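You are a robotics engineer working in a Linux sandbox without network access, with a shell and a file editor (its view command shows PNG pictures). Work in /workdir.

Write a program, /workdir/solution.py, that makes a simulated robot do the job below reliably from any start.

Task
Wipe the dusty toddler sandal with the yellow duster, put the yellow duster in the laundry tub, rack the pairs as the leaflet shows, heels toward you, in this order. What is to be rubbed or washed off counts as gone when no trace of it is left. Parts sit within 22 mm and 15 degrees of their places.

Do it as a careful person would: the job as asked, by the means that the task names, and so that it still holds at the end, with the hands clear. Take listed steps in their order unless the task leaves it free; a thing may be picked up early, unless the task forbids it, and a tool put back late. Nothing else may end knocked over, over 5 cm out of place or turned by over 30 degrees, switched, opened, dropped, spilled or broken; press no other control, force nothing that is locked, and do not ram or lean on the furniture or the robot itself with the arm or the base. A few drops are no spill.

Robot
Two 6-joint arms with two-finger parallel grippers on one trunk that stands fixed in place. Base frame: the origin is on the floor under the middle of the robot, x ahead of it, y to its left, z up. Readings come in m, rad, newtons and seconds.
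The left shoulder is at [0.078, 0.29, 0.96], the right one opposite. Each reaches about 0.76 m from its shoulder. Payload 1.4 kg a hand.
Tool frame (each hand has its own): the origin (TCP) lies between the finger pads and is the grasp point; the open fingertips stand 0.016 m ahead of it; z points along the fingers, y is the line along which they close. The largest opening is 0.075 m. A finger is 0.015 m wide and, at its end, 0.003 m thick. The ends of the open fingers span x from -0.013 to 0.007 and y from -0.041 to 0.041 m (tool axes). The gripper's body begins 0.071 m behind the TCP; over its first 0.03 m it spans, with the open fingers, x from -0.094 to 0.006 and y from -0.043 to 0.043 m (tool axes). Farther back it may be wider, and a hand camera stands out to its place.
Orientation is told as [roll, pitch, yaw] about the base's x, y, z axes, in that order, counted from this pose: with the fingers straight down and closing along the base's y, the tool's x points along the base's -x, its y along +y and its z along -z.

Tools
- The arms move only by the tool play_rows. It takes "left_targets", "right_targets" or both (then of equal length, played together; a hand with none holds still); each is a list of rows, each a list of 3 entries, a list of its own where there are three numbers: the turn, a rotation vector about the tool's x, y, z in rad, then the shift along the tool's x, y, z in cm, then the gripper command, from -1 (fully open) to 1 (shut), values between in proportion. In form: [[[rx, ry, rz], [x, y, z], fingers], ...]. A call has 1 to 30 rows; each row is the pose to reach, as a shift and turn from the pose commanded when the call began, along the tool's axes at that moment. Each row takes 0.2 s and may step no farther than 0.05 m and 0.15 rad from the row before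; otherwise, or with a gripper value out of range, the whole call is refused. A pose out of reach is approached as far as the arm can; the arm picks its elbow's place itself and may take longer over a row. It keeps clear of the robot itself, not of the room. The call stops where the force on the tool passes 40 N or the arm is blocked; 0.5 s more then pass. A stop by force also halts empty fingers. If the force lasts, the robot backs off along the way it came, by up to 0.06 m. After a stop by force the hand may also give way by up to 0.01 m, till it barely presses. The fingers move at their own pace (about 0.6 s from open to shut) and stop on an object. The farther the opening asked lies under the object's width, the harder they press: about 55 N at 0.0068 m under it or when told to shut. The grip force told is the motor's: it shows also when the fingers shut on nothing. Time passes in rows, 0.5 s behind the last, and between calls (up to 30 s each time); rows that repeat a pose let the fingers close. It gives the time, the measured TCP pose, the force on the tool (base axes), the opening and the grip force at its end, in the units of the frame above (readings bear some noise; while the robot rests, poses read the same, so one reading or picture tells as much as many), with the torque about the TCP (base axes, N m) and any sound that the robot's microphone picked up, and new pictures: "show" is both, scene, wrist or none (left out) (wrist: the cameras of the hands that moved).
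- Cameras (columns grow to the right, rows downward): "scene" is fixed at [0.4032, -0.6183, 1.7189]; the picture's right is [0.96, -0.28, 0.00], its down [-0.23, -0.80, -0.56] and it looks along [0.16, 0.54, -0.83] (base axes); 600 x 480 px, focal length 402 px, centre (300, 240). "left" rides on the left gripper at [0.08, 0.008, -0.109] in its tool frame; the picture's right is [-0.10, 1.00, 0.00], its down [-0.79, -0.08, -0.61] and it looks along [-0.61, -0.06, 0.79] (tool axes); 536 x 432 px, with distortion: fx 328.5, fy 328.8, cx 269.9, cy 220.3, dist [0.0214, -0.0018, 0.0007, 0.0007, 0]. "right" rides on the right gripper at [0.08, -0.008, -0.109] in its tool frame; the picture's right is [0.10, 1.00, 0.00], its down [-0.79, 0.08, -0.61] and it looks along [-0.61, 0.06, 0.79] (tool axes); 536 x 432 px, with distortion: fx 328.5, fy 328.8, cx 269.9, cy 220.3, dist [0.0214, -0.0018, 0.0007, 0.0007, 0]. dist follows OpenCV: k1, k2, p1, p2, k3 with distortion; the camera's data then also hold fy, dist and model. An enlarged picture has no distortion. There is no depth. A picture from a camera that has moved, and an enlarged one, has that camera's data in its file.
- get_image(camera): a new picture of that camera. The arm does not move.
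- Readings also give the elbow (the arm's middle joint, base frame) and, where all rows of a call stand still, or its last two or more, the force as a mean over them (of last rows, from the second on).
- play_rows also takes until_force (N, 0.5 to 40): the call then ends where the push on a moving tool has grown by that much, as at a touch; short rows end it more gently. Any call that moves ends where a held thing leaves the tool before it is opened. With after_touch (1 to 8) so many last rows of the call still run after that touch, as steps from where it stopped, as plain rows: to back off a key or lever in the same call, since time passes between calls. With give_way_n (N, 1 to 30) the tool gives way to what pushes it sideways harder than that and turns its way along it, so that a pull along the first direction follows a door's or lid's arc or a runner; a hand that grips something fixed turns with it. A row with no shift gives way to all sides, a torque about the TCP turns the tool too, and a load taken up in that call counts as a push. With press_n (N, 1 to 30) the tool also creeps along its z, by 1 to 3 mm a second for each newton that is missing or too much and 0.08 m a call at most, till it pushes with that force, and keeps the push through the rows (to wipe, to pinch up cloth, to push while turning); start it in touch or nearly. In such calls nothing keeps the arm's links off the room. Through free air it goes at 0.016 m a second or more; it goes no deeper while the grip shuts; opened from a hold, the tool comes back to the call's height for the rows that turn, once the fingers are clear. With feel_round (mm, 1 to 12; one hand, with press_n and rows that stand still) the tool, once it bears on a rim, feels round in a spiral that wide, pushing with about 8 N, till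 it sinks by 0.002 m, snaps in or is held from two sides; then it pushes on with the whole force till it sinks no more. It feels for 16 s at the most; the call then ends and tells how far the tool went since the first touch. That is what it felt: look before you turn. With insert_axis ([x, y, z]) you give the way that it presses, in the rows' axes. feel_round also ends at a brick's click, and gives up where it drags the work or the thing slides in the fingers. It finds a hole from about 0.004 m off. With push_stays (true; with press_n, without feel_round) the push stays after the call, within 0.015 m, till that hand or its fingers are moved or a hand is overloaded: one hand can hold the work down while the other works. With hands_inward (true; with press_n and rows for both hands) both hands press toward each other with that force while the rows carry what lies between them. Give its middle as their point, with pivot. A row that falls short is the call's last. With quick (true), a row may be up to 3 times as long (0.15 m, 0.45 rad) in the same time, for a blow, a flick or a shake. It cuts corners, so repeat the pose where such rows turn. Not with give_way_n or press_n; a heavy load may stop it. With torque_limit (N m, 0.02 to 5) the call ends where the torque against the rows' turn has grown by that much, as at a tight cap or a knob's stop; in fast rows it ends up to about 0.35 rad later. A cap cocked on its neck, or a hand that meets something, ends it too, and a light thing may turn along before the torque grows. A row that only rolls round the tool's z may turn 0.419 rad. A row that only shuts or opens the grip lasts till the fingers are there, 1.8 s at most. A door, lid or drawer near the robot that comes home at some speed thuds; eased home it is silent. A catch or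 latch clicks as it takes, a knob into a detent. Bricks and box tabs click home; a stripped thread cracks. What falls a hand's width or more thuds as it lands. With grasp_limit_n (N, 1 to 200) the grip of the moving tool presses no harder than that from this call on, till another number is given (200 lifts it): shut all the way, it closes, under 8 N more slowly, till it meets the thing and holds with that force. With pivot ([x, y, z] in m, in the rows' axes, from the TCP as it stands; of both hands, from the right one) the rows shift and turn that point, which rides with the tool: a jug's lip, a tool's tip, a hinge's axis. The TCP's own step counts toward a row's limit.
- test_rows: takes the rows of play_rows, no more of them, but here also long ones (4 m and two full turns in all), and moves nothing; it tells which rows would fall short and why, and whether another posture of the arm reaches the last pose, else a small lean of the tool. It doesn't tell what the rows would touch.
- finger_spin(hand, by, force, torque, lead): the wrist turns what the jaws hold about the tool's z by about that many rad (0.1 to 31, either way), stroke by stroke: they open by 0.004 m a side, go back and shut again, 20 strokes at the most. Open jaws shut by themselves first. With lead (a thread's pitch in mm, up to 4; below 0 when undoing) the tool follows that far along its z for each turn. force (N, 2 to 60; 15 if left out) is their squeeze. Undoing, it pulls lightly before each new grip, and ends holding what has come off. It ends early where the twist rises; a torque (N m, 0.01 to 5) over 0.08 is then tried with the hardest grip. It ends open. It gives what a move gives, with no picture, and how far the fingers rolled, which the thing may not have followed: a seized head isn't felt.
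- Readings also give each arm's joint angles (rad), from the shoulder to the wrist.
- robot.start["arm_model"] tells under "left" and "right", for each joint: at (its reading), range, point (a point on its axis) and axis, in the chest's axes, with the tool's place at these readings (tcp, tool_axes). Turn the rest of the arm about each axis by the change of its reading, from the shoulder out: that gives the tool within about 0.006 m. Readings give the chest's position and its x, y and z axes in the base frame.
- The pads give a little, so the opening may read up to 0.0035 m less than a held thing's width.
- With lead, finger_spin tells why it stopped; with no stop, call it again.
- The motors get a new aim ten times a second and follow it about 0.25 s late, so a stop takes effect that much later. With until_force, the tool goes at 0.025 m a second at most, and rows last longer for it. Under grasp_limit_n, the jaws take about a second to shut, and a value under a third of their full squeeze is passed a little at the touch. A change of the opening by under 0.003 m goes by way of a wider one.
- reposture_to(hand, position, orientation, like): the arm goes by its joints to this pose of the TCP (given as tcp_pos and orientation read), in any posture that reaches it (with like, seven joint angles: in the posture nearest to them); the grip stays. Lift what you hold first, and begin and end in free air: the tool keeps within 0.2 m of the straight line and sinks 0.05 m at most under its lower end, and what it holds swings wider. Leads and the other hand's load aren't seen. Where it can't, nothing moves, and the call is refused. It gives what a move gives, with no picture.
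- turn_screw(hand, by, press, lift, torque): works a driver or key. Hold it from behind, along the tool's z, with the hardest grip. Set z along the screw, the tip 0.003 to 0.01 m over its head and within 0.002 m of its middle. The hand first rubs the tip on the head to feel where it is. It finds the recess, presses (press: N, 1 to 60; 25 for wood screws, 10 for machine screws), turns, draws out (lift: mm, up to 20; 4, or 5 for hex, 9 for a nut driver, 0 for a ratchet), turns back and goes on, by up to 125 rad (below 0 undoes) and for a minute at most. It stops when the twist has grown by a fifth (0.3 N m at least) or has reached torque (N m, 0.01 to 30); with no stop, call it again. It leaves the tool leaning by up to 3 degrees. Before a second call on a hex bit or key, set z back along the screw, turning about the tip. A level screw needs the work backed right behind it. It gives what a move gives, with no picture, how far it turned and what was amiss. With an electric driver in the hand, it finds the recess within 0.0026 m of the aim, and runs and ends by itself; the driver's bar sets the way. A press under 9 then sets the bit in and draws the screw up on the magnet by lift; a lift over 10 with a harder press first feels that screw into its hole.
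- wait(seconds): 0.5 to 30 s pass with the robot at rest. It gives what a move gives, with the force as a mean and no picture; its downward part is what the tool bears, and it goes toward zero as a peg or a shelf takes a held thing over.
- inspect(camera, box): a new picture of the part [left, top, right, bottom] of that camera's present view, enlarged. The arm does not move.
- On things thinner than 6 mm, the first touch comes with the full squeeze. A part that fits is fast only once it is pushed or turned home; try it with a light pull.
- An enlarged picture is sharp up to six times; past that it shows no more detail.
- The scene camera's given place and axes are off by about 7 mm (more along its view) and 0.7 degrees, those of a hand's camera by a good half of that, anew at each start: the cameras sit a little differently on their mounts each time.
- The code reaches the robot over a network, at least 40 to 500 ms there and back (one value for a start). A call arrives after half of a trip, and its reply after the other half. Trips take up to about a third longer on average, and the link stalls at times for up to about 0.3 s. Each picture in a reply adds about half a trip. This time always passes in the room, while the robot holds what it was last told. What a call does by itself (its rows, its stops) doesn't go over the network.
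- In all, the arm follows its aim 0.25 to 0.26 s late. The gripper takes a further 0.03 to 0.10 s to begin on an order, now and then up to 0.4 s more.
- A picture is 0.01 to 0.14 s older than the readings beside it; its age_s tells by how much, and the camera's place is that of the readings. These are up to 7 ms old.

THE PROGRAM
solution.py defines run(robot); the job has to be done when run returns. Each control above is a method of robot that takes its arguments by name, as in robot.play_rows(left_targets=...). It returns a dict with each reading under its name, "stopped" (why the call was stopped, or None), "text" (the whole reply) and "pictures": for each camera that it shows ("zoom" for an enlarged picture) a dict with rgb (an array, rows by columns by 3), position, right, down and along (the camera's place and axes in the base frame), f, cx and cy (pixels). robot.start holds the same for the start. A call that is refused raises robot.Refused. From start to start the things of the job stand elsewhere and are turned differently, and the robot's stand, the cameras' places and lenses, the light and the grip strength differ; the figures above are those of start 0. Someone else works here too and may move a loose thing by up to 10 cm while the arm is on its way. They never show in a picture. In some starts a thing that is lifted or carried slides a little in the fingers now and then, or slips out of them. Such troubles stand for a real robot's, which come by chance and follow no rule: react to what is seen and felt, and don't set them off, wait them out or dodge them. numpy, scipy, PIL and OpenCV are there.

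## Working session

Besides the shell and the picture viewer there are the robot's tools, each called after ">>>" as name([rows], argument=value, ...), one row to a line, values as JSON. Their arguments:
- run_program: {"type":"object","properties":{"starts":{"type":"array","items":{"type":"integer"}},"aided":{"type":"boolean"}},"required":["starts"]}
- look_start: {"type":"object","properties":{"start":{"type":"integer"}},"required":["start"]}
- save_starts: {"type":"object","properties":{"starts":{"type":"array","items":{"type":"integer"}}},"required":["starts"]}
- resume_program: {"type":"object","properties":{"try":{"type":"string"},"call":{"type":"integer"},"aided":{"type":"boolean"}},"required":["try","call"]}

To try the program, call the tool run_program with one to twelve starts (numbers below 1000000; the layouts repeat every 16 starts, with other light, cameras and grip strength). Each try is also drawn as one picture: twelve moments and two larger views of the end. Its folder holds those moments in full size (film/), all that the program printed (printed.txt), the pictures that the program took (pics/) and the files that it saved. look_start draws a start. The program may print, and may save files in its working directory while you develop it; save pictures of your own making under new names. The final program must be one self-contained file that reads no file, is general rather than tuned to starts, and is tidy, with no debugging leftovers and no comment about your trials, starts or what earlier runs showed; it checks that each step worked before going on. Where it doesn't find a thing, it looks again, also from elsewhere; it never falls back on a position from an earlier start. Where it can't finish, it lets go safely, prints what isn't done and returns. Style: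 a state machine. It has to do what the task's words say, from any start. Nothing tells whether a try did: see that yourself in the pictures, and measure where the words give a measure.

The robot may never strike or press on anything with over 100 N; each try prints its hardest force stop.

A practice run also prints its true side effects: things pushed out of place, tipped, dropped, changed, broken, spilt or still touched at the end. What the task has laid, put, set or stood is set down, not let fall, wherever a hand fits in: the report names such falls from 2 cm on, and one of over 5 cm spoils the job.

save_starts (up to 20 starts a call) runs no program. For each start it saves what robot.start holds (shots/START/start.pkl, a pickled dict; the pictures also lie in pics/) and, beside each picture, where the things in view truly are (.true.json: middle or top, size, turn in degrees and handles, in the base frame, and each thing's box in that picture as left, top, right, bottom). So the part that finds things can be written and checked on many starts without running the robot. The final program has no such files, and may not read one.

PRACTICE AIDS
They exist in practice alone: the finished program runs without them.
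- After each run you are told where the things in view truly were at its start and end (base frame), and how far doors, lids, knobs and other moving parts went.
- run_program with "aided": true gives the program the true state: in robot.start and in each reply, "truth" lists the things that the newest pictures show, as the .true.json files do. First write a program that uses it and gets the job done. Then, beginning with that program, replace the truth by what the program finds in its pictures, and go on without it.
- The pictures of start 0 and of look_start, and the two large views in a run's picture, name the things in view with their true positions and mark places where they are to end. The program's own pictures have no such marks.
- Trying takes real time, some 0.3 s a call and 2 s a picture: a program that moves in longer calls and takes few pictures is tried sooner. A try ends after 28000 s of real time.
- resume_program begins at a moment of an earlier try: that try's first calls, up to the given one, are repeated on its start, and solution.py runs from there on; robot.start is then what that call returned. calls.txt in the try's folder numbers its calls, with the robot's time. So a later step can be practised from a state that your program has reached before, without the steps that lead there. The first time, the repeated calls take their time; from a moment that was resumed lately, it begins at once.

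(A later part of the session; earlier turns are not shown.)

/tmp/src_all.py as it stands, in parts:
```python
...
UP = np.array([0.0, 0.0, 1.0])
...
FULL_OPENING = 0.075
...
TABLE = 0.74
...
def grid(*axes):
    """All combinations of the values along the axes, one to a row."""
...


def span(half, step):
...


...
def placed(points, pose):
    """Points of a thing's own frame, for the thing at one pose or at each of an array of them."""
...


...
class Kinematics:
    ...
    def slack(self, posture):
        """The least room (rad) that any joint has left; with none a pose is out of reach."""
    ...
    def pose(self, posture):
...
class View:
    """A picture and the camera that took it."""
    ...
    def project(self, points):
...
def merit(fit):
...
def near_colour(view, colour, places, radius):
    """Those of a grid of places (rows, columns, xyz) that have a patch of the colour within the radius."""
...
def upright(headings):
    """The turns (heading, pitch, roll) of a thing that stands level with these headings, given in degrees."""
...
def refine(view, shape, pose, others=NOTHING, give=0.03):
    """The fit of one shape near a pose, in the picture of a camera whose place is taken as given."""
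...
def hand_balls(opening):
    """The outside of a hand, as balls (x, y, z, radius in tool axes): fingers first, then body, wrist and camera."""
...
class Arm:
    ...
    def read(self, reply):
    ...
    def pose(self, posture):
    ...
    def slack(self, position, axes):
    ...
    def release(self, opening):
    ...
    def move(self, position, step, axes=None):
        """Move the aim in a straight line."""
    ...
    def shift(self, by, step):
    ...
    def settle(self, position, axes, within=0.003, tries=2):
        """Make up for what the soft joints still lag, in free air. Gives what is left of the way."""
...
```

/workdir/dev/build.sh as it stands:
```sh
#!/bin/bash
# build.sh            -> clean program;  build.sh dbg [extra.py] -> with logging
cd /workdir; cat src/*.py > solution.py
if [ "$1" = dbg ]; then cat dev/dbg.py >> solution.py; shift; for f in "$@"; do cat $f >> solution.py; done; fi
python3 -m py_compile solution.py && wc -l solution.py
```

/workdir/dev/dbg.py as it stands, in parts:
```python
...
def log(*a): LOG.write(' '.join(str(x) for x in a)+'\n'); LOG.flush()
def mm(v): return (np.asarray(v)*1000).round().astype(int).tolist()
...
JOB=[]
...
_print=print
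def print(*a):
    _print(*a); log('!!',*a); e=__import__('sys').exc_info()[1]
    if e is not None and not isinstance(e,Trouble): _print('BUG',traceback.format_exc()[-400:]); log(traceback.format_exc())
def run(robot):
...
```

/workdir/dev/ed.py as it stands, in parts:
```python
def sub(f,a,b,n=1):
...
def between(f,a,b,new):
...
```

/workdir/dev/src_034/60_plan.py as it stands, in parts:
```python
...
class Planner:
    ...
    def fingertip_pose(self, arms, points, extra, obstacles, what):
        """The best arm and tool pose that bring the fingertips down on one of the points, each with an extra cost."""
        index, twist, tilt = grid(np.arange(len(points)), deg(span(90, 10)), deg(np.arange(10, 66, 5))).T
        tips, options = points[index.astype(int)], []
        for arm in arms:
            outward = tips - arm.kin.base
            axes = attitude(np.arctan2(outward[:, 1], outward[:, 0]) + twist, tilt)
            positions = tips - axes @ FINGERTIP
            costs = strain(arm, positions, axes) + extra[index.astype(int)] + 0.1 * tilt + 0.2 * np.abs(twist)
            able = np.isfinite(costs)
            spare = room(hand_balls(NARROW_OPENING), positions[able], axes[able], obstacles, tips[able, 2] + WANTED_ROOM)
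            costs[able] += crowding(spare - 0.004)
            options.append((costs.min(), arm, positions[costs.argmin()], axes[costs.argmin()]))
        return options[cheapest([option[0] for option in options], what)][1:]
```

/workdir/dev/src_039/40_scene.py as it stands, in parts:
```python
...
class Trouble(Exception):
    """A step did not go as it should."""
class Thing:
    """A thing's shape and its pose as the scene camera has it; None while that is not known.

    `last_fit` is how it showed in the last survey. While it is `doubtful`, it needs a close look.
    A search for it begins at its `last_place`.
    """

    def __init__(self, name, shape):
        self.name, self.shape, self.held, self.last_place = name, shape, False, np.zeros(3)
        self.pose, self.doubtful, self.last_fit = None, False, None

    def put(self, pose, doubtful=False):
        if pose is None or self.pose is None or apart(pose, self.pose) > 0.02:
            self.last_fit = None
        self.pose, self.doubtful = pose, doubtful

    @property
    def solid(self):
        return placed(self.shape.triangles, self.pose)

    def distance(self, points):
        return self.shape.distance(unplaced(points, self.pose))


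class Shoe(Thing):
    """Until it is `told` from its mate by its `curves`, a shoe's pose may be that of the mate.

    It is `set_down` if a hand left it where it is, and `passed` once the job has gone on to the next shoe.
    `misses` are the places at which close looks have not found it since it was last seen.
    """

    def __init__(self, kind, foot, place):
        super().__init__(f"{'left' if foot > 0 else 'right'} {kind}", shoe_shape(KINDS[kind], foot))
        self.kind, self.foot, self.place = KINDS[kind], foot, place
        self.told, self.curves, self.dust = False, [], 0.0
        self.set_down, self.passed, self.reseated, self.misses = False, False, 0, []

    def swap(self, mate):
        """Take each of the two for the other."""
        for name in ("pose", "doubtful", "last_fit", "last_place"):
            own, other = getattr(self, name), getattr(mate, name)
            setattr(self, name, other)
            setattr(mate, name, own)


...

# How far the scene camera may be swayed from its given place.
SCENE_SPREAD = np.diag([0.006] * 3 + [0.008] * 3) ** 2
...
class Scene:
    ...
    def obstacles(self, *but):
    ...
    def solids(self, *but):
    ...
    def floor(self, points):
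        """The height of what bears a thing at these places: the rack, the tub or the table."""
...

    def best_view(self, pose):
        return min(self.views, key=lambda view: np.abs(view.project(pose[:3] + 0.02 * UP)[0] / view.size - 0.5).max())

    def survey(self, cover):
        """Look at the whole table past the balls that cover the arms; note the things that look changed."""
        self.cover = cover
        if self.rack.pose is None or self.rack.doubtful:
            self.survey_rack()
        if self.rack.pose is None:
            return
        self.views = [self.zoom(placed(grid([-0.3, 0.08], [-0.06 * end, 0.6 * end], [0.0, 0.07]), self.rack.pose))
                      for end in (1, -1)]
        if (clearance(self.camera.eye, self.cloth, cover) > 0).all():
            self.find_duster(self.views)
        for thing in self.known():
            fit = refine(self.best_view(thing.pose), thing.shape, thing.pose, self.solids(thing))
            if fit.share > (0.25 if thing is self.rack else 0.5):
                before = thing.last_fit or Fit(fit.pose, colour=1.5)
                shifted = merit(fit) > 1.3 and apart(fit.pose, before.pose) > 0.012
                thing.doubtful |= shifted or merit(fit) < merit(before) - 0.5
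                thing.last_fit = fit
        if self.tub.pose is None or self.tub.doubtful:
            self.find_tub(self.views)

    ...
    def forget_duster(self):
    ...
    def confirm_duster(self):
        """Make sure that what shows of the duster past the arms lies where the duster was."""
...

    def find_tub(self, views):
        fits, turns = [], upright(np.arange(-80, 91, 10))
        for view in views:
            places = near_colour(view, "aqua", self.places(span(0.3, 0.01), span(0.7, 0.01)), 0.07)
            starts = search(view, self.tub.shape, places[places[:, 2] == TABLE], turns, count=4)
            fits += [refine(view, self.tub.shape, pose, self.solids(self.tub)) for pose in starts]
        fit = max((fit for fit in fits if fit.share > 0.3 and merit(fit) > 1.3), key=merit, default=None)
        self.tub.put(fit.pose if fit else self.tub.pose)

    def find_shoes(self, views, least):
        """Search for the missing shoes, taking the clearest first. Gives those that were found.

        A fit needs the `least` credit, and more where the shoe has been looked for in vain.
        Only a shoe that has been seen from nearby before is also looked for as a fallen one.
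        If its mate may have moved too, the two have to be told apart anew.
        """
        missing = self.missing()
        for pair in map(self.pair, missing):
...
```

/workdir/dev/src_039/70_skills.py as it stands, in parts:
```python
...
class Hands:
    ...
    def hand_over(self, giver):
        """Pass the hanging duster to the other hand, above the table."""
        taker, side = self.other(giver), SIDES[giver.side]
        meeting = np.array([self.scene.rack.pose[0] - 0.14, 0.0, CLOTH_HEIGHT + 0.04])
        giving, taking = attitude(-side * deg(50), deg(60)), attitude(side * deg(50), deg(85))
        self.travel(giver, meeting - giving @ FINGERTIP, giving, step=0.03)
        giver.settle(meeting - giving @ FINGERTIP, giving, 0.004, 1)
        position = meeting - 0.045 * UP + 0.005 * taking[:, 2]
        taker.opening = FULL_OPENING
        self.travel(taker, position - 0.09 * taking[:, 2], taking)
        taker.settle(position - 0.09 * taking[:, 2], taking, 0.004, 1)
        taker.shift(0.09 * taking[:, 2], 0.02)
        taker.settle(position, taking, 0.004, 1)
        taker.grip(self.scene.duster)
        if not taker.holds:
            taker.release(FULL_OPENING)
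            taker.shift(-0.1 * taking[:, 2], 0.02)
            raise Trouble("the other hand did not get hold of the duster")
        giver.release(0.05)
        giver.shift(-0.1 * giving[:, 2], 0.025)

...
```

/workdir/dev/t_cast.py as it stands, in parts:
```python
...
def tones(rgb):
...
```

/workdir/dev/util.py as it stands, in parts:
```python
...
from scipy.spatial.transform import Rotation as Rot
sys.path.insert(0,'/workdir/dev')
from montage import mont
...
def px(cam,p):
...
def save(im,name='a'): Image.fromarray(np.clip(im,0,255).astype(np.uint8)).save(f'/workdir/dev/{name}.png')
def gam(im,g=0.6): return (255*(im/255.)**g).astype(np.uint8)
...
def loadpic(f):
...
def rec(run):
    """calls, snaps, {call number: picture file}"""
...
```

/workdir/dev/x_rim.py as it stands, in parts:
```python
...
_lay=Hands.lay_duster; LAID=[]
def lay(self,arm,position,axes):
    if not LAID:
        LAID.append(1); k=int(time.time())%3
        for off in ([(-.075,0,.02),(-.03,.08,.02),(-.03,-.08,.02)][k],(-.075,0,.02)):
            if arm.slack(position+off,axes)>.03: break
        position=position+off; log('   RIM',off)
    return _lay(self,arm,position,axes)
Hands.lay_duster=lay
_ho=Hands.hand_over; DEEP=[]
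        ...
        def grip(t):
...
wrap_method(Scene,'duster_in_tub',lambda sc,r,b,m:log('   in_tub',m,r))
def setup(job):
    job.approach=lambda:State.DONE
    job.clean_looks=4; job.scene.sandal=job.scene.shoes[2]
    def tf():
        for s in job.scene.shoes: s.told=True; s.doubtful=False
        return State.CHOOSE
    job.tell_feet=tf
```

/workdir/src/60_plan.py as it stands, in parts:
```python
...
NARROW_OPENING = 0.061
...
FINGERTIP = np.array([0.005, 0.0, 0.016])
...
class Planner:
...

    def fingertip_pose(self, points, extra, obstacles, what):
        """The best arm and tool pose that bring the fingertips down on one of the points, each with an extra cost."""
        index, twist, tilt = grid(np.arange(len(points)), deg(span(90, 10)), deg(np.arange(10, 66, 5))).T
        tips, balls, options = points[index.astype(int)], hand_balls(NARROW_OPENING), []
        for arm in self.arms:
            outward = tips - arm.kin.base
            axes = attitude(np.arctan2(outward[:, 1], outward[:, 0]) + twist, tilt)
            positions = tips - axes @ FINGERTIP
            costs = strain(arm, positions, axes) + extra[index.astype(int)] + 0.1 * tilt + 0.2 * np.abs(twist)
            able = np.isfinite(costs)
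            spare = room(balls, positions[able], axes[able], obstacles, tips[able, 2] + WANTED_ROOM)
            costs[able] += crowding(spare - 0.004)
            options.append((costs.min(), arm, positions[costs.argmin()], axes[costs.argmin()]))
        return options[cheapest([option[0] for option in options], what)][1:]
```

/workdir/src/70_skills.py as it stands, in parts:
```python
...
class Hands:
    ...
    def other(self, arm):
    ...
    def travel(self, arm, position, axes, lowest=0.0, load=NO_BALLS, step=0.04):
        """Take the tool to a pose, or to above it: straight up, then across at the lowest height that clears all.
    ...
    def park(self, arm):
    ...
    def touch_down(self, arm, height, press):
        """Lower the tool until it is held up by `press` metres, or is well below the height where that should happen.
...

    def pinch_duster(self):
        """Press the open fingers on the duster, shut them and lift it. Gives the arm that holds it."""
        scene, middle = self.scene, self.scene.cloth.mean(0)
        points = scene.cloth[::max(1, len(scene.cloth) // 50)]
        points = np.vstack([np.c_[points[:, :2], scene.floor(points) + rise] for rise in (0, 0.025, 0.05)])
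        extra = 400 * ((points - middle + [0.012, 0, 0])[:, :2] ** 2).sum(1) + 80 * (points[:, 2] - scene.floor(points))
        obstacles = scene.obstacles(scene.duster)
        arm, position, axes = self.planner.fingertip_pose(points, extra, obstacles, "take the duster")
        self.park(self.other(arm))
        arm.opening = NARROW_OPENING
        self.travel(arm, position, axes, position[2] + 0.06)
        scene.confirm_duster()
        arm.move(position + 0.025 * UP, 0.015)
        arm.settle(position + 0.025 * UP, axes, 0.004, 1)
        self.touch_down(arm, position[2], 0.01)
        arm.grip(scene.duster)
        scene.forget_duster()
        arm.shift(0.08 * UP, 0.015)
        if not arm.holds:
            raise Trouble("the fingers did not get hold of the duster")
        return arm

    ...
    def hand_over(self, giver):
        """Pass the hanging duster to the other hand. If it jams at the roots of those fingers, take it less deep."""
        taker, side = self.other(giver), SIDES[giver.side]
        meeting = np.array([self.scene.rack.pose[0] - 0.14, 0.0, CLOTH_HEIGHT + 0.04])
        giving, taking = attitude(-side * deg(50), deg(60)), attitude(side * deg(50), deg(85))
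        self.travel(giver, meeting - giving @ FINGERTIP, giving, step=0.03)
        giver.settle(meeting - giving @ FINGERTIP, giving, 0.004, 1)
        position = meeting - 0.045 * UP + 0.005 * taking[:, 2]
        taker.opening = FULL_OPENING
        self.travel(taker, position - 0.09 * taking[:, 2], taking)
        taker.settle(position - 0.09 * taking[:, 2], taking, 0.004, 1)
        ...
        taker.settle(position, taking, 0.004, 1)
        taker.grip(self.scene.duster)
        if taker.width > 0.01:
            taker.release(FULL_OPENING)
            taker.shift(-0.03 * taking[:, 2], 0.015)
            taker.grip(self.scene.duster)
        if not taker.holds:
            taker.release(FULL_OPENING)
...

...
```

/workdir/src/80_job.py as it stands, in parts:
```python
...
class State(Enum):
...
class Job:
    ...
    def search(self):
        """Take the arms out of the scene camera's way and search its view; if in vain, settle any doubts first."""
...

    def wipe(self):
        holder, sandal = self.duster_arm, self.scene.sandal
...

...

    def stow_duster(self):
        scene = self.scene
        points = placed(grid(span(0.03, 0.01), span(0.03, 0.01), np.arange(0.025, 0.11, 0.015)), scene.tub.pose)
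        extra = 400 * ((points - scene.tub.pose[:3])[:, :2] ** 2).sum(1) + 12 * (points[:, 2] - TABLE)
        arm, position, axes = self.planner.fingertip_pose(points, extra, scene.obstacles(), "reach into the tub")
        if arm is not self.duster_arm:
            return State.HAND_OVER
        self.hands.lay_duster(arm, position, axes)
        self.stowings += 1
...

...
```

```bash
cd /workdir; python3 - <<'E'
exec(open('dev/ed.py').read())
sub('40_scene.py','''    def best_view(self, pose):
        return min(self.views, key=lambda view: np.abs(view.project(pose[:3] + 0.02 * UP)[0] / view.size - 0.5).max())

''','')
sub('40_scene.py','''# How far the scene camera may be swayed''','''def best_view(views, pose):
    return min(views, key=lambda view: np.abs(view.project(pose[:3] + 0.02 * UP)[0] / view.size - 0.5).max())


# How far the scene camera may be swayed''')
sub('40_scene.py',"self.best_view(thing.pose)","best_view(self.views, thing.pose)")
between('40_scene.py','    def find_tub(','    def find_shoes(','''    def find_tub(self, views):
        fits, turns = [], upright(np.arange(-80, 91, 10))
        for view in views:
            places = near_colour(view, "aqua", self.places(span(0.3, 0.01), span(0.7, 0.01)), 0.07)
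            starts = search(view, self.tub.shape, places[places[:, 2] == TABLE], turns, count=4)
            fits += [refine(best_view(views, pose), self.tub.shape, pose, self.solids(self.tub)) for pose in starts]
        fits = [fit for fit in fits if fit.share > 0.4 and merit(fit) > 1.3]
        self.tub.put(max(fits, key=lambda fit: merit(fit) + 1.2 * fit.share).pose if fits else self.tub.pose)

''')
sub('40_scene.py','''    A search for it begins at its `last_place`.
''','''    A search for it begins at its `last_place`; its `misses` are the places where it has since been sought in vain.
''')
sub('40_scene.py','''    `misses` are the places at which close looks have not found it since it was last seen.
''','')
sub('40_scene.py',"self.pose, self.doubtful, self.last_fit = None, False, None","self.pose, self.doubtful, self.last_fit, self.misses = None, False, None, []")
sub('40_scene.py',"self.set_down, self.passed, self.reseated, self.misses = False, False, 0, []","self.set_down, self.passed, self.reseated = False, False, 0")
sub('60_plan.py','''        """The best arm and tool pose that bring the fingertips down on one of the points, each with an extra cost."""''',
'''        """The best arm and tool pose that bring the fingertips down on one of the points, with room to shut there."""''')
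sub('60_plan.py',"        tips, balls, options = points[index.astype(int)], hand_balls(NARROW_OPENING), []\n",
"""        tips, options = points[index.astype(int)], []
        balls = np.vstack([hand_balls(NARROW_OPENING), grid([0.005, -0.007], span(0.024, 0.008), [0.016], [0.0])])
""")
sub('60_plan.py',"def fingertip_pose(self, points, extra, obstacles, what):","def fingertip_pose(self, points, point_costs, obstacles, what):")
sub('60_plan.py',"+ extra[index.astype(int)] +","+ point_costs[index.astype(int)] +")
between('70_skills.py','    def pinch_duster(','    def wipe(','''    def grip_duster(self, arm, back):
        """Shut the fingers on the duster alone: while they catch something thicker, draw back by a step and retry."""
        opening = arm.opening
        for _ in range(4):
            arm.grip(self.scene.duster)
            if arm.width < 0.009:
                return
            arm.release(opening)
            arm.shift(back, 0.012)

    def pinch_duster(self):
        """Press the open fingers on the duster, shut them and lift it. Gives the arm that holds it."""
        scene, duster, middle = self.scene, self.scene.duster, self.scene.cloth.mean(0)
        points = scene.cloth[::max(1, len(scene.cloth) // 50)]
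        points = np.vstack([np.c_[points[:, :2], scene.floor(points) + rise] for rise in (0, 0.025, 0.05, 0.07)])
        costs = 400 * ((points - middle + [0.012, 0, 0])[:, :2] ** 2).sum(1) + 80 * (points[:, 2] - scene.floor(points))
        costs += sum(3 * (np.linalg.norm(points - miss, axis=1) < 0.02) for miss in duster.misses)
        arm, position, axes = self.planner.fingertip_pose(points, costs, scene.obstacles(duster), "take the duster")
        self.park(self.other(arm))
        arm.opening = NARROW_OPENING
        self.travel(arm, position, axes, position[2] + 0.06)
        scene.confirm_duster()
        arm.move(position + 0.025 * UP, 0.015)
        arm.settle(position + 0.025 * UP, axes, 0.004, 1)
        duster.misses.append(position + axes @ FINGERTIP)
        self.touch_down(arm, position[2], 0.01)
        self.grip_duster(arm, 0.01 * UP)
        scene.forget_duster()
        arm.shift(0.08 * UP, 0.015)
        if not arm.holds:
            raise Trouble("the fingers did not get hold of the duster")
        duster.misses = []
        return arm

''')
sub('70_skills.py','''        taker.grip(self.scene.duster)
        if taker.width > 0.01:
            taker.release(FULL_OPENING)
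            taker.shift(-0.03 * taking[:, 2], 0.015)
            taker.grip(self.scene.duster)
''','''        self.grip_duster(taker, -0.025 * taking[:, 2])
''')
sub('70_skills.py','''"""Pass the hanging duster to the other hand. If it jams at the roots of those fingers, take it less deep."""''','''"""Pass the hanging duster to the other hand, above the table."""''')
between('80_job.py','    def stow_duster(','        if arm is not self.duster_arm:\n            return State.HAND_OVER\n        self.hands.lay','''    def stow_duster(self):
        scene, self.scene.tub.doubtful = self.scene, True
        points = placed(grid(span(0.03, 0.01), span(0.03, 0.01), np.arange(0.025, 0.11, 0.015)), scene.tub.pose)
        costs = 400 * ((points - scene.tub.pose[:3])[:, :2] ** 2).sum(1) + 12 * (points[:, 2] - TABLE)
        arm, position, axes = self.planner.fingertip_pose(points, costs, scene.obstacles(), "reach into the tub")
''')
E
grep -n "best_view" src/*.py dev/dbg.py dev/x_*.py | cut -c1-120; dev/build.sh && python3 dev/lint.py; sed -i 's/k=int(time.time())%3/k=int(time.time())%3/' dev/x_rim.py; dev/build.sh dbg dev/x_rim.py; grep -h "release.*duster\|STOW" -A0 runs/039*/log.txt | head -0; for f in runs/039*/log.txt; do grep -A3 "STOW_DUSTER *$" $f | grep release | tail -1; done
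```

```text
src/40_scene.py:64:def best_view(views, pose):
src/40_scene.py:175:            fit = refine(best_view(self.views, thing.pose), thing.shape, thing.pose, self.solids(thi
src/40_scene.py:257:            fits += [refine(best_view(views, pose), self.tub.shape, pose, self.solids(self.tub)) for
2043 solution.py
unused ['_', 'align', 'approach', 'check_dust', 'choose', 'examine', 'fetch_duster', 'give_up', 'look_around', 'recover', 'stow_duster', 'tell_feet', 'unhook']
undefined []
long lines []
blank runs []
2167 solution.py
   release#153 right w0.0021 at[740, -404, 781] moved[0, 0, 0]
   release#152 right w0.0020 at[750, -404, 781] moved[0, 0, -1]
   release#159 right w0.0021 at[739, -422, 806] moved[-1, 0, -2]
   release#124 right w0.0251 at[743, -431, 779] moved[1, 0, -2]
   release#129 right w0.0019 at[664, -395, 780] moved[-1, 0, -3]
   release#122 right w0.0026 at[744, -389, 787] moved[3, 0, 2]
   release#149 right w0.0025 at[715, -413, 776] moved[1, -1, 1]
   release#148 right w0.0031 at[748, -387, 791] moved[0, 0, 1]
   release#149 right w0.0023 at[735, -386, 778] moved[1, -1, 0]
   release#121 right w0.0018 at[712, -447, 775] moved[0, 0, 0]
   release#147 right w0.0018 at[725, -471, 780] moved[-1, 0, -5]
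```

```bash
cd /workdir; python3 - <<'E'
s=open('dev/x_rim.py').read(); i=s.index('def lay('); j=s.index('Hands.lay_duster=lay')
s=s[:i]+'''RNG=np.random.default_rng(int(time.time()*1000)%100000); PLAN=list(RNG.permutation(5)[:3])
def lay(self,arm,position,axes):
    if PLAN:
        k=PLAN.pop(); sc=self.scene; JOB[0].stowings=0; tip=axes@FINGERTIP
        shoe=[s for s in sc.shoes if s.pose[1]<0.05]; shoe=shoe[RNG.integers(len(shoe))]
        for p in ([position+(-.075,0,.02),position+(-.03,.08,.02),position+(-.03,-.08,.02),sc.rack.pose[:3]+(-.04,RNG.uniform(-.28,-.1),.1)-tip,shoe.pose[:3]+(0,0,.12)-tip][k],position+(-.075,0,.02)):
            if arm.slack(p,axes)>.03: break
        position=p; log('   RIM',k,mm(p))
    return _lay(self,arm,position,axes)
'''+s[j:]
s=s.replace("def setup(job):","def print(*a):\n    log('!!',*a); _print(str(a[0])[:70])\ndef setup(job):")
open('dev/x_rim.py','w').write(s)
E
dev/build.sh dbg dev/x_rim.py
```

```text
2171 solution.py
```

>>> run_program(starts=[93,94,96,97,98,99], aided=true)

```text
start 93: the program ran to its end; ended at 272 s after 119 calls; force stops 0; side effects: none; picture: runs/042_start93/film.png
truly, at the start (base frame, m): yellow duster middle [0.682, 0.399, 0.751]; dusty toddler sandal middle [0.488, 0.085, 0.763], turned -91.0 degrees; tub top [0.761, -0.43, 0.744], turned -75.0 degrees; toddler clog middle [0.491, 0.17, 0.765], turned -91.0 degrees; toddler clog middle [0.56, 0.486, 0.765], turned -9.0 degrees; toddler sandal middle [0.487, -0.14, 0.763], turned -84.0 degrees; toddler trainer middle [0.48, -0.297, 0.775], turned -61.0 degrees; toddler trainer middle [0.486, 0.255, 0.775], turned -90.0 degrees; toddler slip-on middle [0.553, -0.48, 0.767], turned 143.0 degrees; toddler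 slip-on middle [0.473, -0.038, 0.767], turned 67.0 degrees; toddler shoe rack middle [0.671, 0.0, 0.771], turned -90.0 degrees
truly, at the end (base frame, m): yellow duster middle [0.561, -0.229, 0.759]; dusty toddler sandal middle [0.488, 0.085, 0.763], turned -91.0 degrees; tub top [0.761, -0.43, 0.744], turned -75.0 degrees; toddler clog middle [0.491, 0.17, 0.765], turned -91.0 degrees; toddler clog middle [0.56, 0.486, 0.765], turned -9.0 degrees; toddler sandal middle [0.487, -0.14, 0.763], turned -84.0 degrees; toddler trainer middle [0.48, -0.297, 0.775], turned -61.0 degrees; toddler trainer middle [0.486, 0.255, 0.775], turned -90.0 degrees; toddler slip-on middle [0.553, -0.48, 0.767], turned 143.0 degrees; toddler slip-on middle [0.471, -0.037, 0.767], turned 67.0 degrees
FETCH_DUSTER: the duster has moved
FETCH_DUSTER: the duster has moved
FETCH_DUSTER: the duster has moved
FETCH_DUSTER: the duster has moved
FETCH_DUSTER: the duster has moved
FETCH_DUSTER: the duster has moved
FETCH_DUSTER: the duster has moved
FETCH_DUSTER: the duster has moved
Not done: the duster is not in the tub; the left clog is not racked; t

start 94: the program ran to its end; ended at 235 s after 175 calls; force stops 0; side effects: none; picture: runs/042_start94/film.png
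truly, at the start (base frame, m): yellow duster middle [0.682, 0.399, 0.751]; dusty toddler sandal middle [0.472, 0.073, 0.763], turned -84.0 degrees; tub top [0.673, -0.444, 0.744], turned -95.0 degrees; toddler clog middle [0.469, 0.179, 0.765], turned -75.0 degrees; toddler clog middle [0.541, 0.473, 0.765], turned -63.0 degrees; toddler sandal middle [0.487, -0.162, 0.763], turned -88.0 degrees; toddler trainer middle [0.455, -0.293, 0.775], turned -100.0 degrees; toddler trainer middle [0.492, 0.295, 0.775], turned -109.0 degrees; toddler slip-on middle [0.482, -0.424, 0.767], turned -138.0 degrees; toddler slip-on middle [0.481, -0.071, 0.767], turned 90.0 degrees
truly, at the end (base frame, m): yellow duster middle [0.74, -0.536, 0.756]; dusty toddler sandal middle [0.472, 0.073, 0.763], turned -84.0 degrees; tub top [0.791, -0.494, 0.744], turned -110.0 degrees; toddler clog middle [0.469, 0.179, 0.765], turned -75.0 degrees; toddler clog middle [0.541, 0.473, 0.765], turned -63.0 degrees; toddler sandal middle [0.487, -0.162, 0.763], turned -88.0 degrees; toddler trainer middle [0.455, -0.293, 0.775], turned -100.0 degrees; toddler trainer middle [0.492, 0.295, 0.775], turned -109.0 degrees; toddler slip-on middle [0.482, -0.424, 0.767], turned -138.0 degrees; toddler slip-on middle [0.481, -0.071, 0.767], turned 90.0 degrees
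FETCH_DUSTER: the fingers did not get hold of the duster
STOW_DUSTER: the tub has moved
STOW_DUSTER: the tub has moved
STOW_DUSTER: the tub has moved
STOW_DUSTER: there is no way to reach into the tub
STOW_DUSTER: there is no way to reach into the tub
STOW_DUSTER: there is no way to reach into the tub
STOW_DUSTER: there is no way to reach into the tub
STOW_DUSTER: there is no way to reach into the tub
STOW_DUSTER: there is no way to reach into the tub
STOW_DUSTER: there is no way to reach into the tub
STOW_DUSTER: there is no way to reach into the tub
Not done: the duster is not in the tub; the left clog is not racked; t

start 96: the program ran to its end; ended at 247 s after 146 calls; force stops 0; side effects: none; picture: runs/042_start96/film.png
truly, at the start (base frame, m): yellow duster middle [0.732, 0.449, 0.751]; dusty toddler sandal middle [0.521, 0.126, 0.763], turned -97.0 degrees; tub top [0.771, -0.413, 0.744], turned -70.0 degrees; toddler clog middle [0.52, 0.223, 0.765], turned -83.0 degrees; toddler clog middle [0.504, 0.455, 0.765], turned -33.0 degrees; toddler sandal middle [0.528, -0.106, 0.763], turned 67.0 degrees; toddler trainer middle [0.533, -0.252, 0.775], turned -93.0 degrees; toddler trainer middle [0.537, 0.326, 0.775], turned -94.0 degrees; toddler slip-on middle [0.544, -0.433, 0.767], turned 56.0 degrees; toddler slip-on middle [0.539, 0.028, 0.767], turned -101.0 degrees
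truly, at the end (base frame, m): yellow duster middle [0.679, -0.414, 0.77]; dusty toddler sandal middle [0.521, 0.126, 0.763], turned -97.0 degrees; tub top [0.768, -0.415, 0.744], turned -69.0 degrees; toddler clog middle [0.52, 0.223, 0.765], turned -83.0 degrees; toddler clog middle [0.504, 0.455, 0.765], turned -33.0 degrees; toddler sandal middle [0.54, -0.104, 0.763], turned 55.0 degrees; toddler trainer middle [0.533, -0.252, 0.775], turned -93.0 degrees; toddler trainer middle [0.537, 0.326, 0.775], turned -94.0 degrees; toddler slip-on middle [0.544, -0.433, 0.767], turned 56.0 degrees; toddler slip-on middle [0.539, 0.028, 0.767], turned -101.0 degrees
FETCH_DUSTER: the fingers did not get hold of the duster
FETCH_DUSTER: the duster has moved
FETCH_DUSTER: the duster has moved
FETCH_DUSTER: the duster has moved
FETCH_DUSTER: the duster has moved
FETCH_DUSTER: the duster has moved
FETCH_DUSTER: the duster has moved
FETCH_DUSTER: the duster has moved
FETCH_DUSTER: the duster has moved
Not done: the duster is not in the tub; the left clog is not racked; t

start 97: the program ran to its end; ended at 316 s after 213 calls; force stops 0; side effects: none; picture: runs/042_start97/film.png
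truly, at the start (base frame, m): yellow duster middle [0.732, 0.449, 0.751]; dusty toddler sandal middle [0.529, 0.118, 0.763], turned -88.0 degrees; tub top [0.75, -0.403, 0.744], turned -61.0 degrees; toddler clog middle [0.549, 0.209, 0.765], turned -90.0 degrees; toddler clog middle [0.545, 0.459, 0.765], turned 58.0 degrees; toddler sandal middle [0.531, -0.112, 0.763], turned -94.0 degrees; toddler trainer middle [0.527, -0.207, 0.775], turned -99.0 degrees; toddler trainer middle [0.542, 0.339, 0.775], turned -99.0 degrees; toddler slip-on middle [0.467, -0.333, 0.767], turned 44.0 degrees; toddler slip-on middle [0.515, -0.019, 0.767], turned -92.0 degrees
truly, at the end (base frame, m): yellow duster middle [0.724, -0.553, 0.766]; dusty toddler sandal middle [0.529, 0.118, 0.763], turned -88.0 degrees; tub top [0.692, -0.48, 0.744], turned -28.0 degrees; toddler clog middle [0.549, 0.209, 0.765], turned -90.0 degrees; toddler clog middle [0.545, 0.459, 0.765], turned 58.0 degrees; toddler sandal middle [0.531, -0.112, 0.763], turned -94.0 degrees; toddler trainer middle [0.527, -0.207, 0.775], turned -99.0 degrees; toddler trainer middle [0.542, 0.339, 0.775], turned -99.0 degrees; toddler slip-on middle [0.467, -0.333, 0.767], turned 45.0 degrees; toddler slip-on middle [0.515, -0.019, 0.767], turned -92.0 degrees
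FETCH_DUSTER: the fingers did not get hold of the duster
FETCH_DUSTER: the fingers did not get hold of the duster
STOW_DUSTER: the tub has moved
STOW_DUSTER: the tub has moved
STOW_DUSTER: the tub has moved
STOW_DUSTER: the tub has moved
STOW_DUSTER: the tub has moved
STOW_DUSTER: the tub has moved
STOW_DUSTER: the tub has moved
STOW_DUSTER: the tub has moved
Not done: the duster is not in the tub; the left clog is not racked; t

start 98: the program ran to its end; ended at 174 s after 82 calls; force stops 0; side effects: none; picture: runs/042_start98/film.png
truly, at the start (base frame, m): yellow duster middle [0.732, 0.449, 0.751]; dusty toddler sandal middle [0.525, 0.122, 0.763], turned -79.0 degrees; tub top [0.784, -0.41, 0.744], turned -99.0 degrees; toddler clog middle [0.524, 0.219, 0.765], turned -89.0 degrees; toddler clog middle [0.528, 0.456, 0.765], turned 26.0 degrees; toddler sandal middle [0.543, -0.097, 0.763], turned -86.0 degrees; toddler trainer middle [0.533, -0.205, 0.775], turned -77.0 degrees; toddler trainer middle [0.534, 0.301, 0.775], turned -100.0 degrees; toddler slip-on middle [0.511, -0.378, 0.767], turned -68.0 degrees; toddler slip-on middle [0.522, -0.001, 0.767], turned 78.0 degrees
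truly, at the end (base frame, m): yellow duster middle [0.692, -0.418, 0.784]; dusty toddler sandal middle [0.525, 0.122, 0.763], turned -79.0 degrees; tub top [0.784, -0.41, 0.744], turned -99.0 degrees; toddler clog middle [0.524, 0.219, 0.765], turned -89.0 degrees; toddler clog middle [0.528, 0.456, 0.765], turned 26.0 degrees; toddler sandal middle [0.543, -0.097, 0.763], turned -86.0 degrees; toddler trainer middle [0.533, -0.205, 0.775], turned -77.0 degrees; toddler trainer middle [0.534, 0.301, 0.775], turned -100.0 degrees; toddler slip-on middle [0.511, -0.378, 0.767], turned -68.0 degrees; toddler slip-on middle [0.522, -0.001, 0.767], turned 78.0 degrees; toddler shoe rack middle [0.721, 0.05, 0.771], turned -90.0 degrees
Not done: the left clog is not racked; the right clog is not racked; t

start 99: the program ran to its end; ended at 360 s after 209 calls; force stops 0; side effects: none; picture: runs/042_start99/film.png
truly, at the start (base frame, m): yellow duster middle [0.732, 0.449, 0.751]; dusty toddler sandal middle [0.522, 0.124, 0.763], turned -88.0 degrees; tub top [0.761, -0.412, 0.744], turned -91.0 degrees; toddler clog middle [0.518, 0.228, 0.765], turned -92.0 degrees; toddler clog middle [0.5, 0.522, 0.765], turned -100.0 degrees; toddler sandal middle [0.497, -0.127, 0.763], turned -87.0 degrees; toddler trainer middle [0.529, -0.225, 0.775], turned -88.0 degrees; toddler trainer middle [0.522, 0.332, 0.775], turned -118.0 degrees; toddler slip-on middle [0.584, -0.383, 0.767], turned 151.0 degrees; toddler slip-on middle [0.517, 0.028, 0.767], turned -100.0 degrees
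truly, at the end (base frame, m): yellow duster middle [0.585, -0.031, 0.795]; dusty toddler sandal middle [0.522, 0.124, 0.763], turned -88.0 degrees; tub top [0.609, -0.126, 0.786], turned -85.0 degrees; toddler clog middle [0.518, 0.228, 0.765], turned -92.0 degrees; toddler clog middle [0.5, 0.522, 0.765], turned -100.0 degrees; toddler sandal middle [0.497, -0.127, 0.763], turned -87.0 degrees; toddler trainer middle [0.53, -0.24, 0.775], turned -91.0 degrees; toddler trainer middle [0.522, 0.332, 0.775], turned -118.0 degrees; toddler slip-on middle [0.584, -0.383, 0.767], turned 151.0 degrees; toddler slip-on middle [0.517, 0.028, 0.767], turned -100.0 degrees
HAND_OVER: the other hand did not get hold of the duster
HAND_OVER: the other hand did not get hold of the duster
HAND_OVER: the other hand did not get hold of the duster
HAND_OVER: the other hand did not get hold of the duster
HAND_OVER: the other hand did not get hold of the duster
HAND_OVER: the other hand did not get hold of the duster
HAND_OVER: the other hand did not get hold of the duster
HAND_OVER: the other hand did not get hold of the duster
Not done: the duster is not in the tub; the left clog is not racked; t
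```

```bash
cd /workdir; grep -h "^!! " runs/0[23]*/log.txt | grep -E "FETCH|STOW|WIPE|CHECK|HAND_" | cut -c1-90 | sed -E 's/row [0-9]+//' | sort | uniq -c; grep -l "FETCH_DUSTER" runs/0[23]*/log.txt | wc -l; for s in 93 94 96 97 98 99; do echo == $s; grep -E "RIM|grip#|in_tub|touch|!!" runs/042_start$s/log.txt | sed -n '/RIM/,$p' | head -19 | cut -c1-70 | sed -E 's/ +/ /g; s/duster //; s/right //; s/lag.*calls//; s/FETCH_DUSTER: the//' | tr '\n' ';'; echo; done
```

```text
     78 !! FETCH_DUSTER: the duster has moved
57
== 93
 RIM 4 [464, -142, 872]; in_tub 0.0 False; in_tub 0.0 False; touch -14 free1 ..67; grip#68 w0.0015 at[475, -98, 765]; RIM 3 [607, -251, 852]; in_tub 0.0 False;!!  has moved; in_tub 0.0 False;!!  has moved; in_tub 0.0 False;!!  has moved; in_tub 0.0 False;!!  has moved; in_tub 0.0 False;!!  has moved; in_tub 0.0 False;!!  has moved; in_tub 0.0 False;
== 94
 RIM 3 [630, -259, 856]; in_tub 0.0 False; touch -4 free-8 ..68; grip#69 w0.0000 at[613, -327, 770];!!  fingers did not get hold of the duster; grip#71 w0.0000 at[618, -328, 863]; in_tub 0.0 False; touch 4 free-1 ..81; grip#82 w0.0276 at[688, -291, 797]; grip#85 w0.0281 at[687, -294, 799]; grip#88 w0.0019 at[684, -299, 806]; RIM 0 [592, -447, 800]; in_tub 0.0 False; touch 11 free-2 ..109; grip#110 w0.0054 at[609, -509, 767]; RIM 2 [640, -441, 801];!! STOW_DUSTER: the tub has moved; grip#117 w0.0054 at[633, -441, 944];!! STOW_DUSTER: the tub has moved;
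== 96
 RIM 4 [516, -100, 873]; in_tub 0.0 False; touch 0 free0 ..64; grip#65 w0.0000 at[524, -49, 757];!!  fingers did not get hold of the duster; grip#67 w0.0000 at[520, -52, 822]; in_tub 0.0 False; touch -16 free1 ..78; grip#79 left w0.0016 at[449, -75, 763]; grip#88 w0.0020 at[579, 3, 951]; RIM 0 [670, -400, 798]; in_tub 0.0 False; in_tub 0.0 False;!!  has moved; in_tub 0.0 False;!!  has moved; in_tub 0.0 False;!!  has moved; in_tub 0.0 False;
== 97
 RIM 0 [656, -415, 798]; in_tub 0.0 False; touch 3 free0 ..63; grip#64 w0.0032 at[634, -450, 758]; RIM 1 [701, -335, 798]; in_tub 0.0 False; touch -15 free-0 ..86; grip#87 w0.0000 at[738, -396, 767];!!  fingers did not get hold of the duster; grip#89 w0.0000 at[740, -396, 842]; in_tub 0.0 False; touch 6 free-1 ..99; grip#100 w0.0000 at[728, -394, 762];!!  fingers did not get hold of the duster; grip#102 w0.0000 at[722, -394, 831]; in_tub 0.0 False; touch -8 free1 ..114; grip#115 w0.0011 at[725, -378, 766]; RIM 2 [701, -495, 798];
== 98
 RIM 3 [684, -61, 851]; in_tub 0.0 False; touch 3 free1 ..64; grip#65 w0.0038 at[674, -56, 797]; RIM 0 [695, -409, 826]; in_tub 0.0 True; in_tub 0.06 True;!! Not done: the left clog is not racked; the clog is not racked;
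== 99
 RIM 1 [707, -314, 826]; in_tub 0.0 False; touch -13 free1 ..69; grip#70 w0.0059 at[715, -286, 789]; grip#81 left w0.0022 at[583, -4, 952]; grip#94 w0.0000 at[584, 2, 956];!! HAND_OVER: the other hand did not get hold of the duster; grip#97 left w0.0025 at[572, 8, 1014]; grip#105 w0.0001 at[583, 3, 952];!! HAND_OVER: the other hand did not get hold of the duster; grip#108 left w0.0025 at[572, 10, 1010]; grip#116 w0.0000 at[581, 3, 950];!! HAND_OVER: the other hand did not get hold of the duster; grip#119 left w0.0025 at[572, 10, 1008]; grip#128 w0.0000 at[583, 4, 952];!! HAND_OVER: the other hand did not get hold of the duster; grip#131 left w0.0025 at[571, 7, 1013]; grip#139 w0.0000 at[584, 3, 952];!! HAND_OVER: the other hand did not get hold of the duster;
```

```bash
cd /workdir; grep -c "FETCH_DUSTER: the duster has moved" runs/0[23]*/log.txt | grep -v ":0" | tr '\n' ' '; cat > dev/vd.py <<'E'
# vd.py run : for each re-fetch, survey view and confirm view around the duster
import sys; sys.path.insert(0,'/workdir/dev')
from util import *
ims=[]
for r in sys.argv[1:]:
    c,s,P=rec('runs/'+r); C={x[0]:x for x in c}; last=None
    for x in [x for x in s if x['tag']=='FETCH_DUSTER'][1:]+[s[-1]]:
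        p=x['poses']['duster']
        if p is None or last is not None and np.linalg.norm(p-last)<.01: continue
        last=p; cams=[loadpic(P[k]) for k in (x['n']-1,x['n']) if k in P]
        if not cams: continue
        cam=min(cams,key=lambda c:np.abs(px(c,p[:3])-[300,240]).max()); im=gam(cam['rgb'],.75); u=px(cam,p[:3]).astype(int); h=int(.15*cam['f']/np.linalg.norm(p[:3]-cam['position']))
        im=np.pad(im,((h,h),(h,h),(0,0))); im=cv2.resize(im[u[1]:u[1]+2*h,u[0]:u[0]+2*h],(300,300),interpolation=cv2.INTER_CUBIC)
        cv2.putText(im,f"{r[-2:]} #{x['n']}",(5,20),0,.7,(0,255,0),2); ims.append(im)
while len(ims)%6: ims.append(ims[0]*0)
save(np.vstack([np.hstack(ims[i:i+6]) for i in range(0,len(ims),6)]))
E
python3 dev/vd.py 042_start93 042_start94 042_start96 042_start97 042_start98 042_start99
```

```text
runs/025_start20/log.txt:26 runs/025_start24/log.txt:26 runs/025_start33/log.txt:26 
```

View /workdir/dev/a.png

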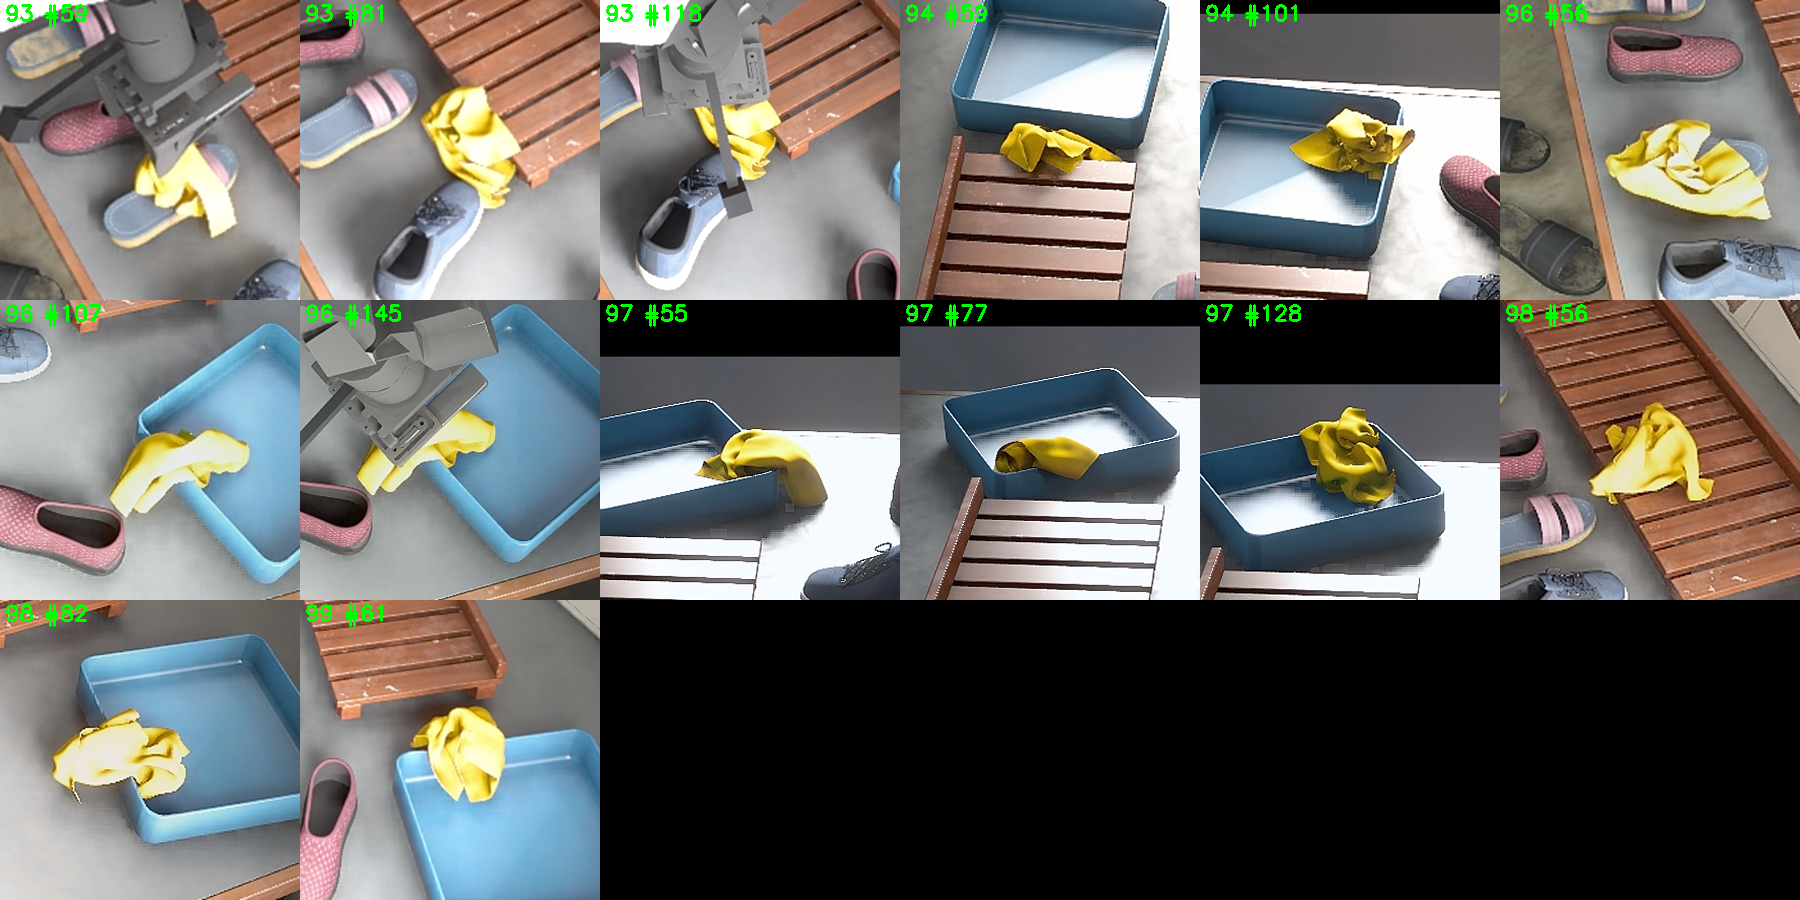

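```bash
cd /workdir; cat > dev/t_yel.py <<'E'
exec(open('/workdir/dev/replay.py').read())
ims=[]
def mask(v):
    rgb=v.rgb.astype(int)
    pale=(rgb[...,:2].min(2)>215)&(v.tones[...,1]<-0.09)&(np.abs(v.tones[...,0])<0.3*-v.tones[...,1]+0.04)
    return ndimage.binary_propagation(v.yellow,mask=ndimage.binary_opening(v.yellow|pale))
for r,n in (('042_start98',82),('042_start96',56),('042_start96',107),('042_start99',61),('042_start93',59),('039_start83',None),('039_start85',None),('039_start89',None),('042_start97',55),('039_start83',5),('039_start85',5),('039_start80',5)):
    c,s,P=rec('/workdir/runs/'+r)
    if n is None: st=[x['n'] for x in s if x['tag']=='STOW_DUSTER'][-1]; n=[x['n'] for x in s if x['tag']=='SURVEY' and x['n']>st][0]+2
    v=View(loadpic(P[n])); m=mask(v); u=np.median(np.argwhere(v.yellow),0).astype(int); h=80
    im=cv2.resize(np.pad(v.rgb,((h,h),(h,h),(0,0)))[u[0]:u[0]+2*h,u[1]:u[1]+2*h],(400,400),interpolation=cv2.INTER_CUBIC)
    for mk,col in ((m,(0,200,0)),(v.yellow,(255,0,0))):
        k=cv2.resize(np.pad(mk,h)[u[0]:u[0]+2*h,u[1]:u[1]+2*h].astype(np.uint8),(400,400),interpolation=0)
        cv2.drawContours(im,cv2.findContours(k,cv2.RETR_LIST,1)[0],-1,col,1)
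    ims.append(im)
save(np.vstack([np.hstack(ims[i:i+4]) for i in range(0,len(ims),4)]))
E
OMP_NUM_THREADS=1 python3 dev/t_yel.py
```

```text
(no output)
```

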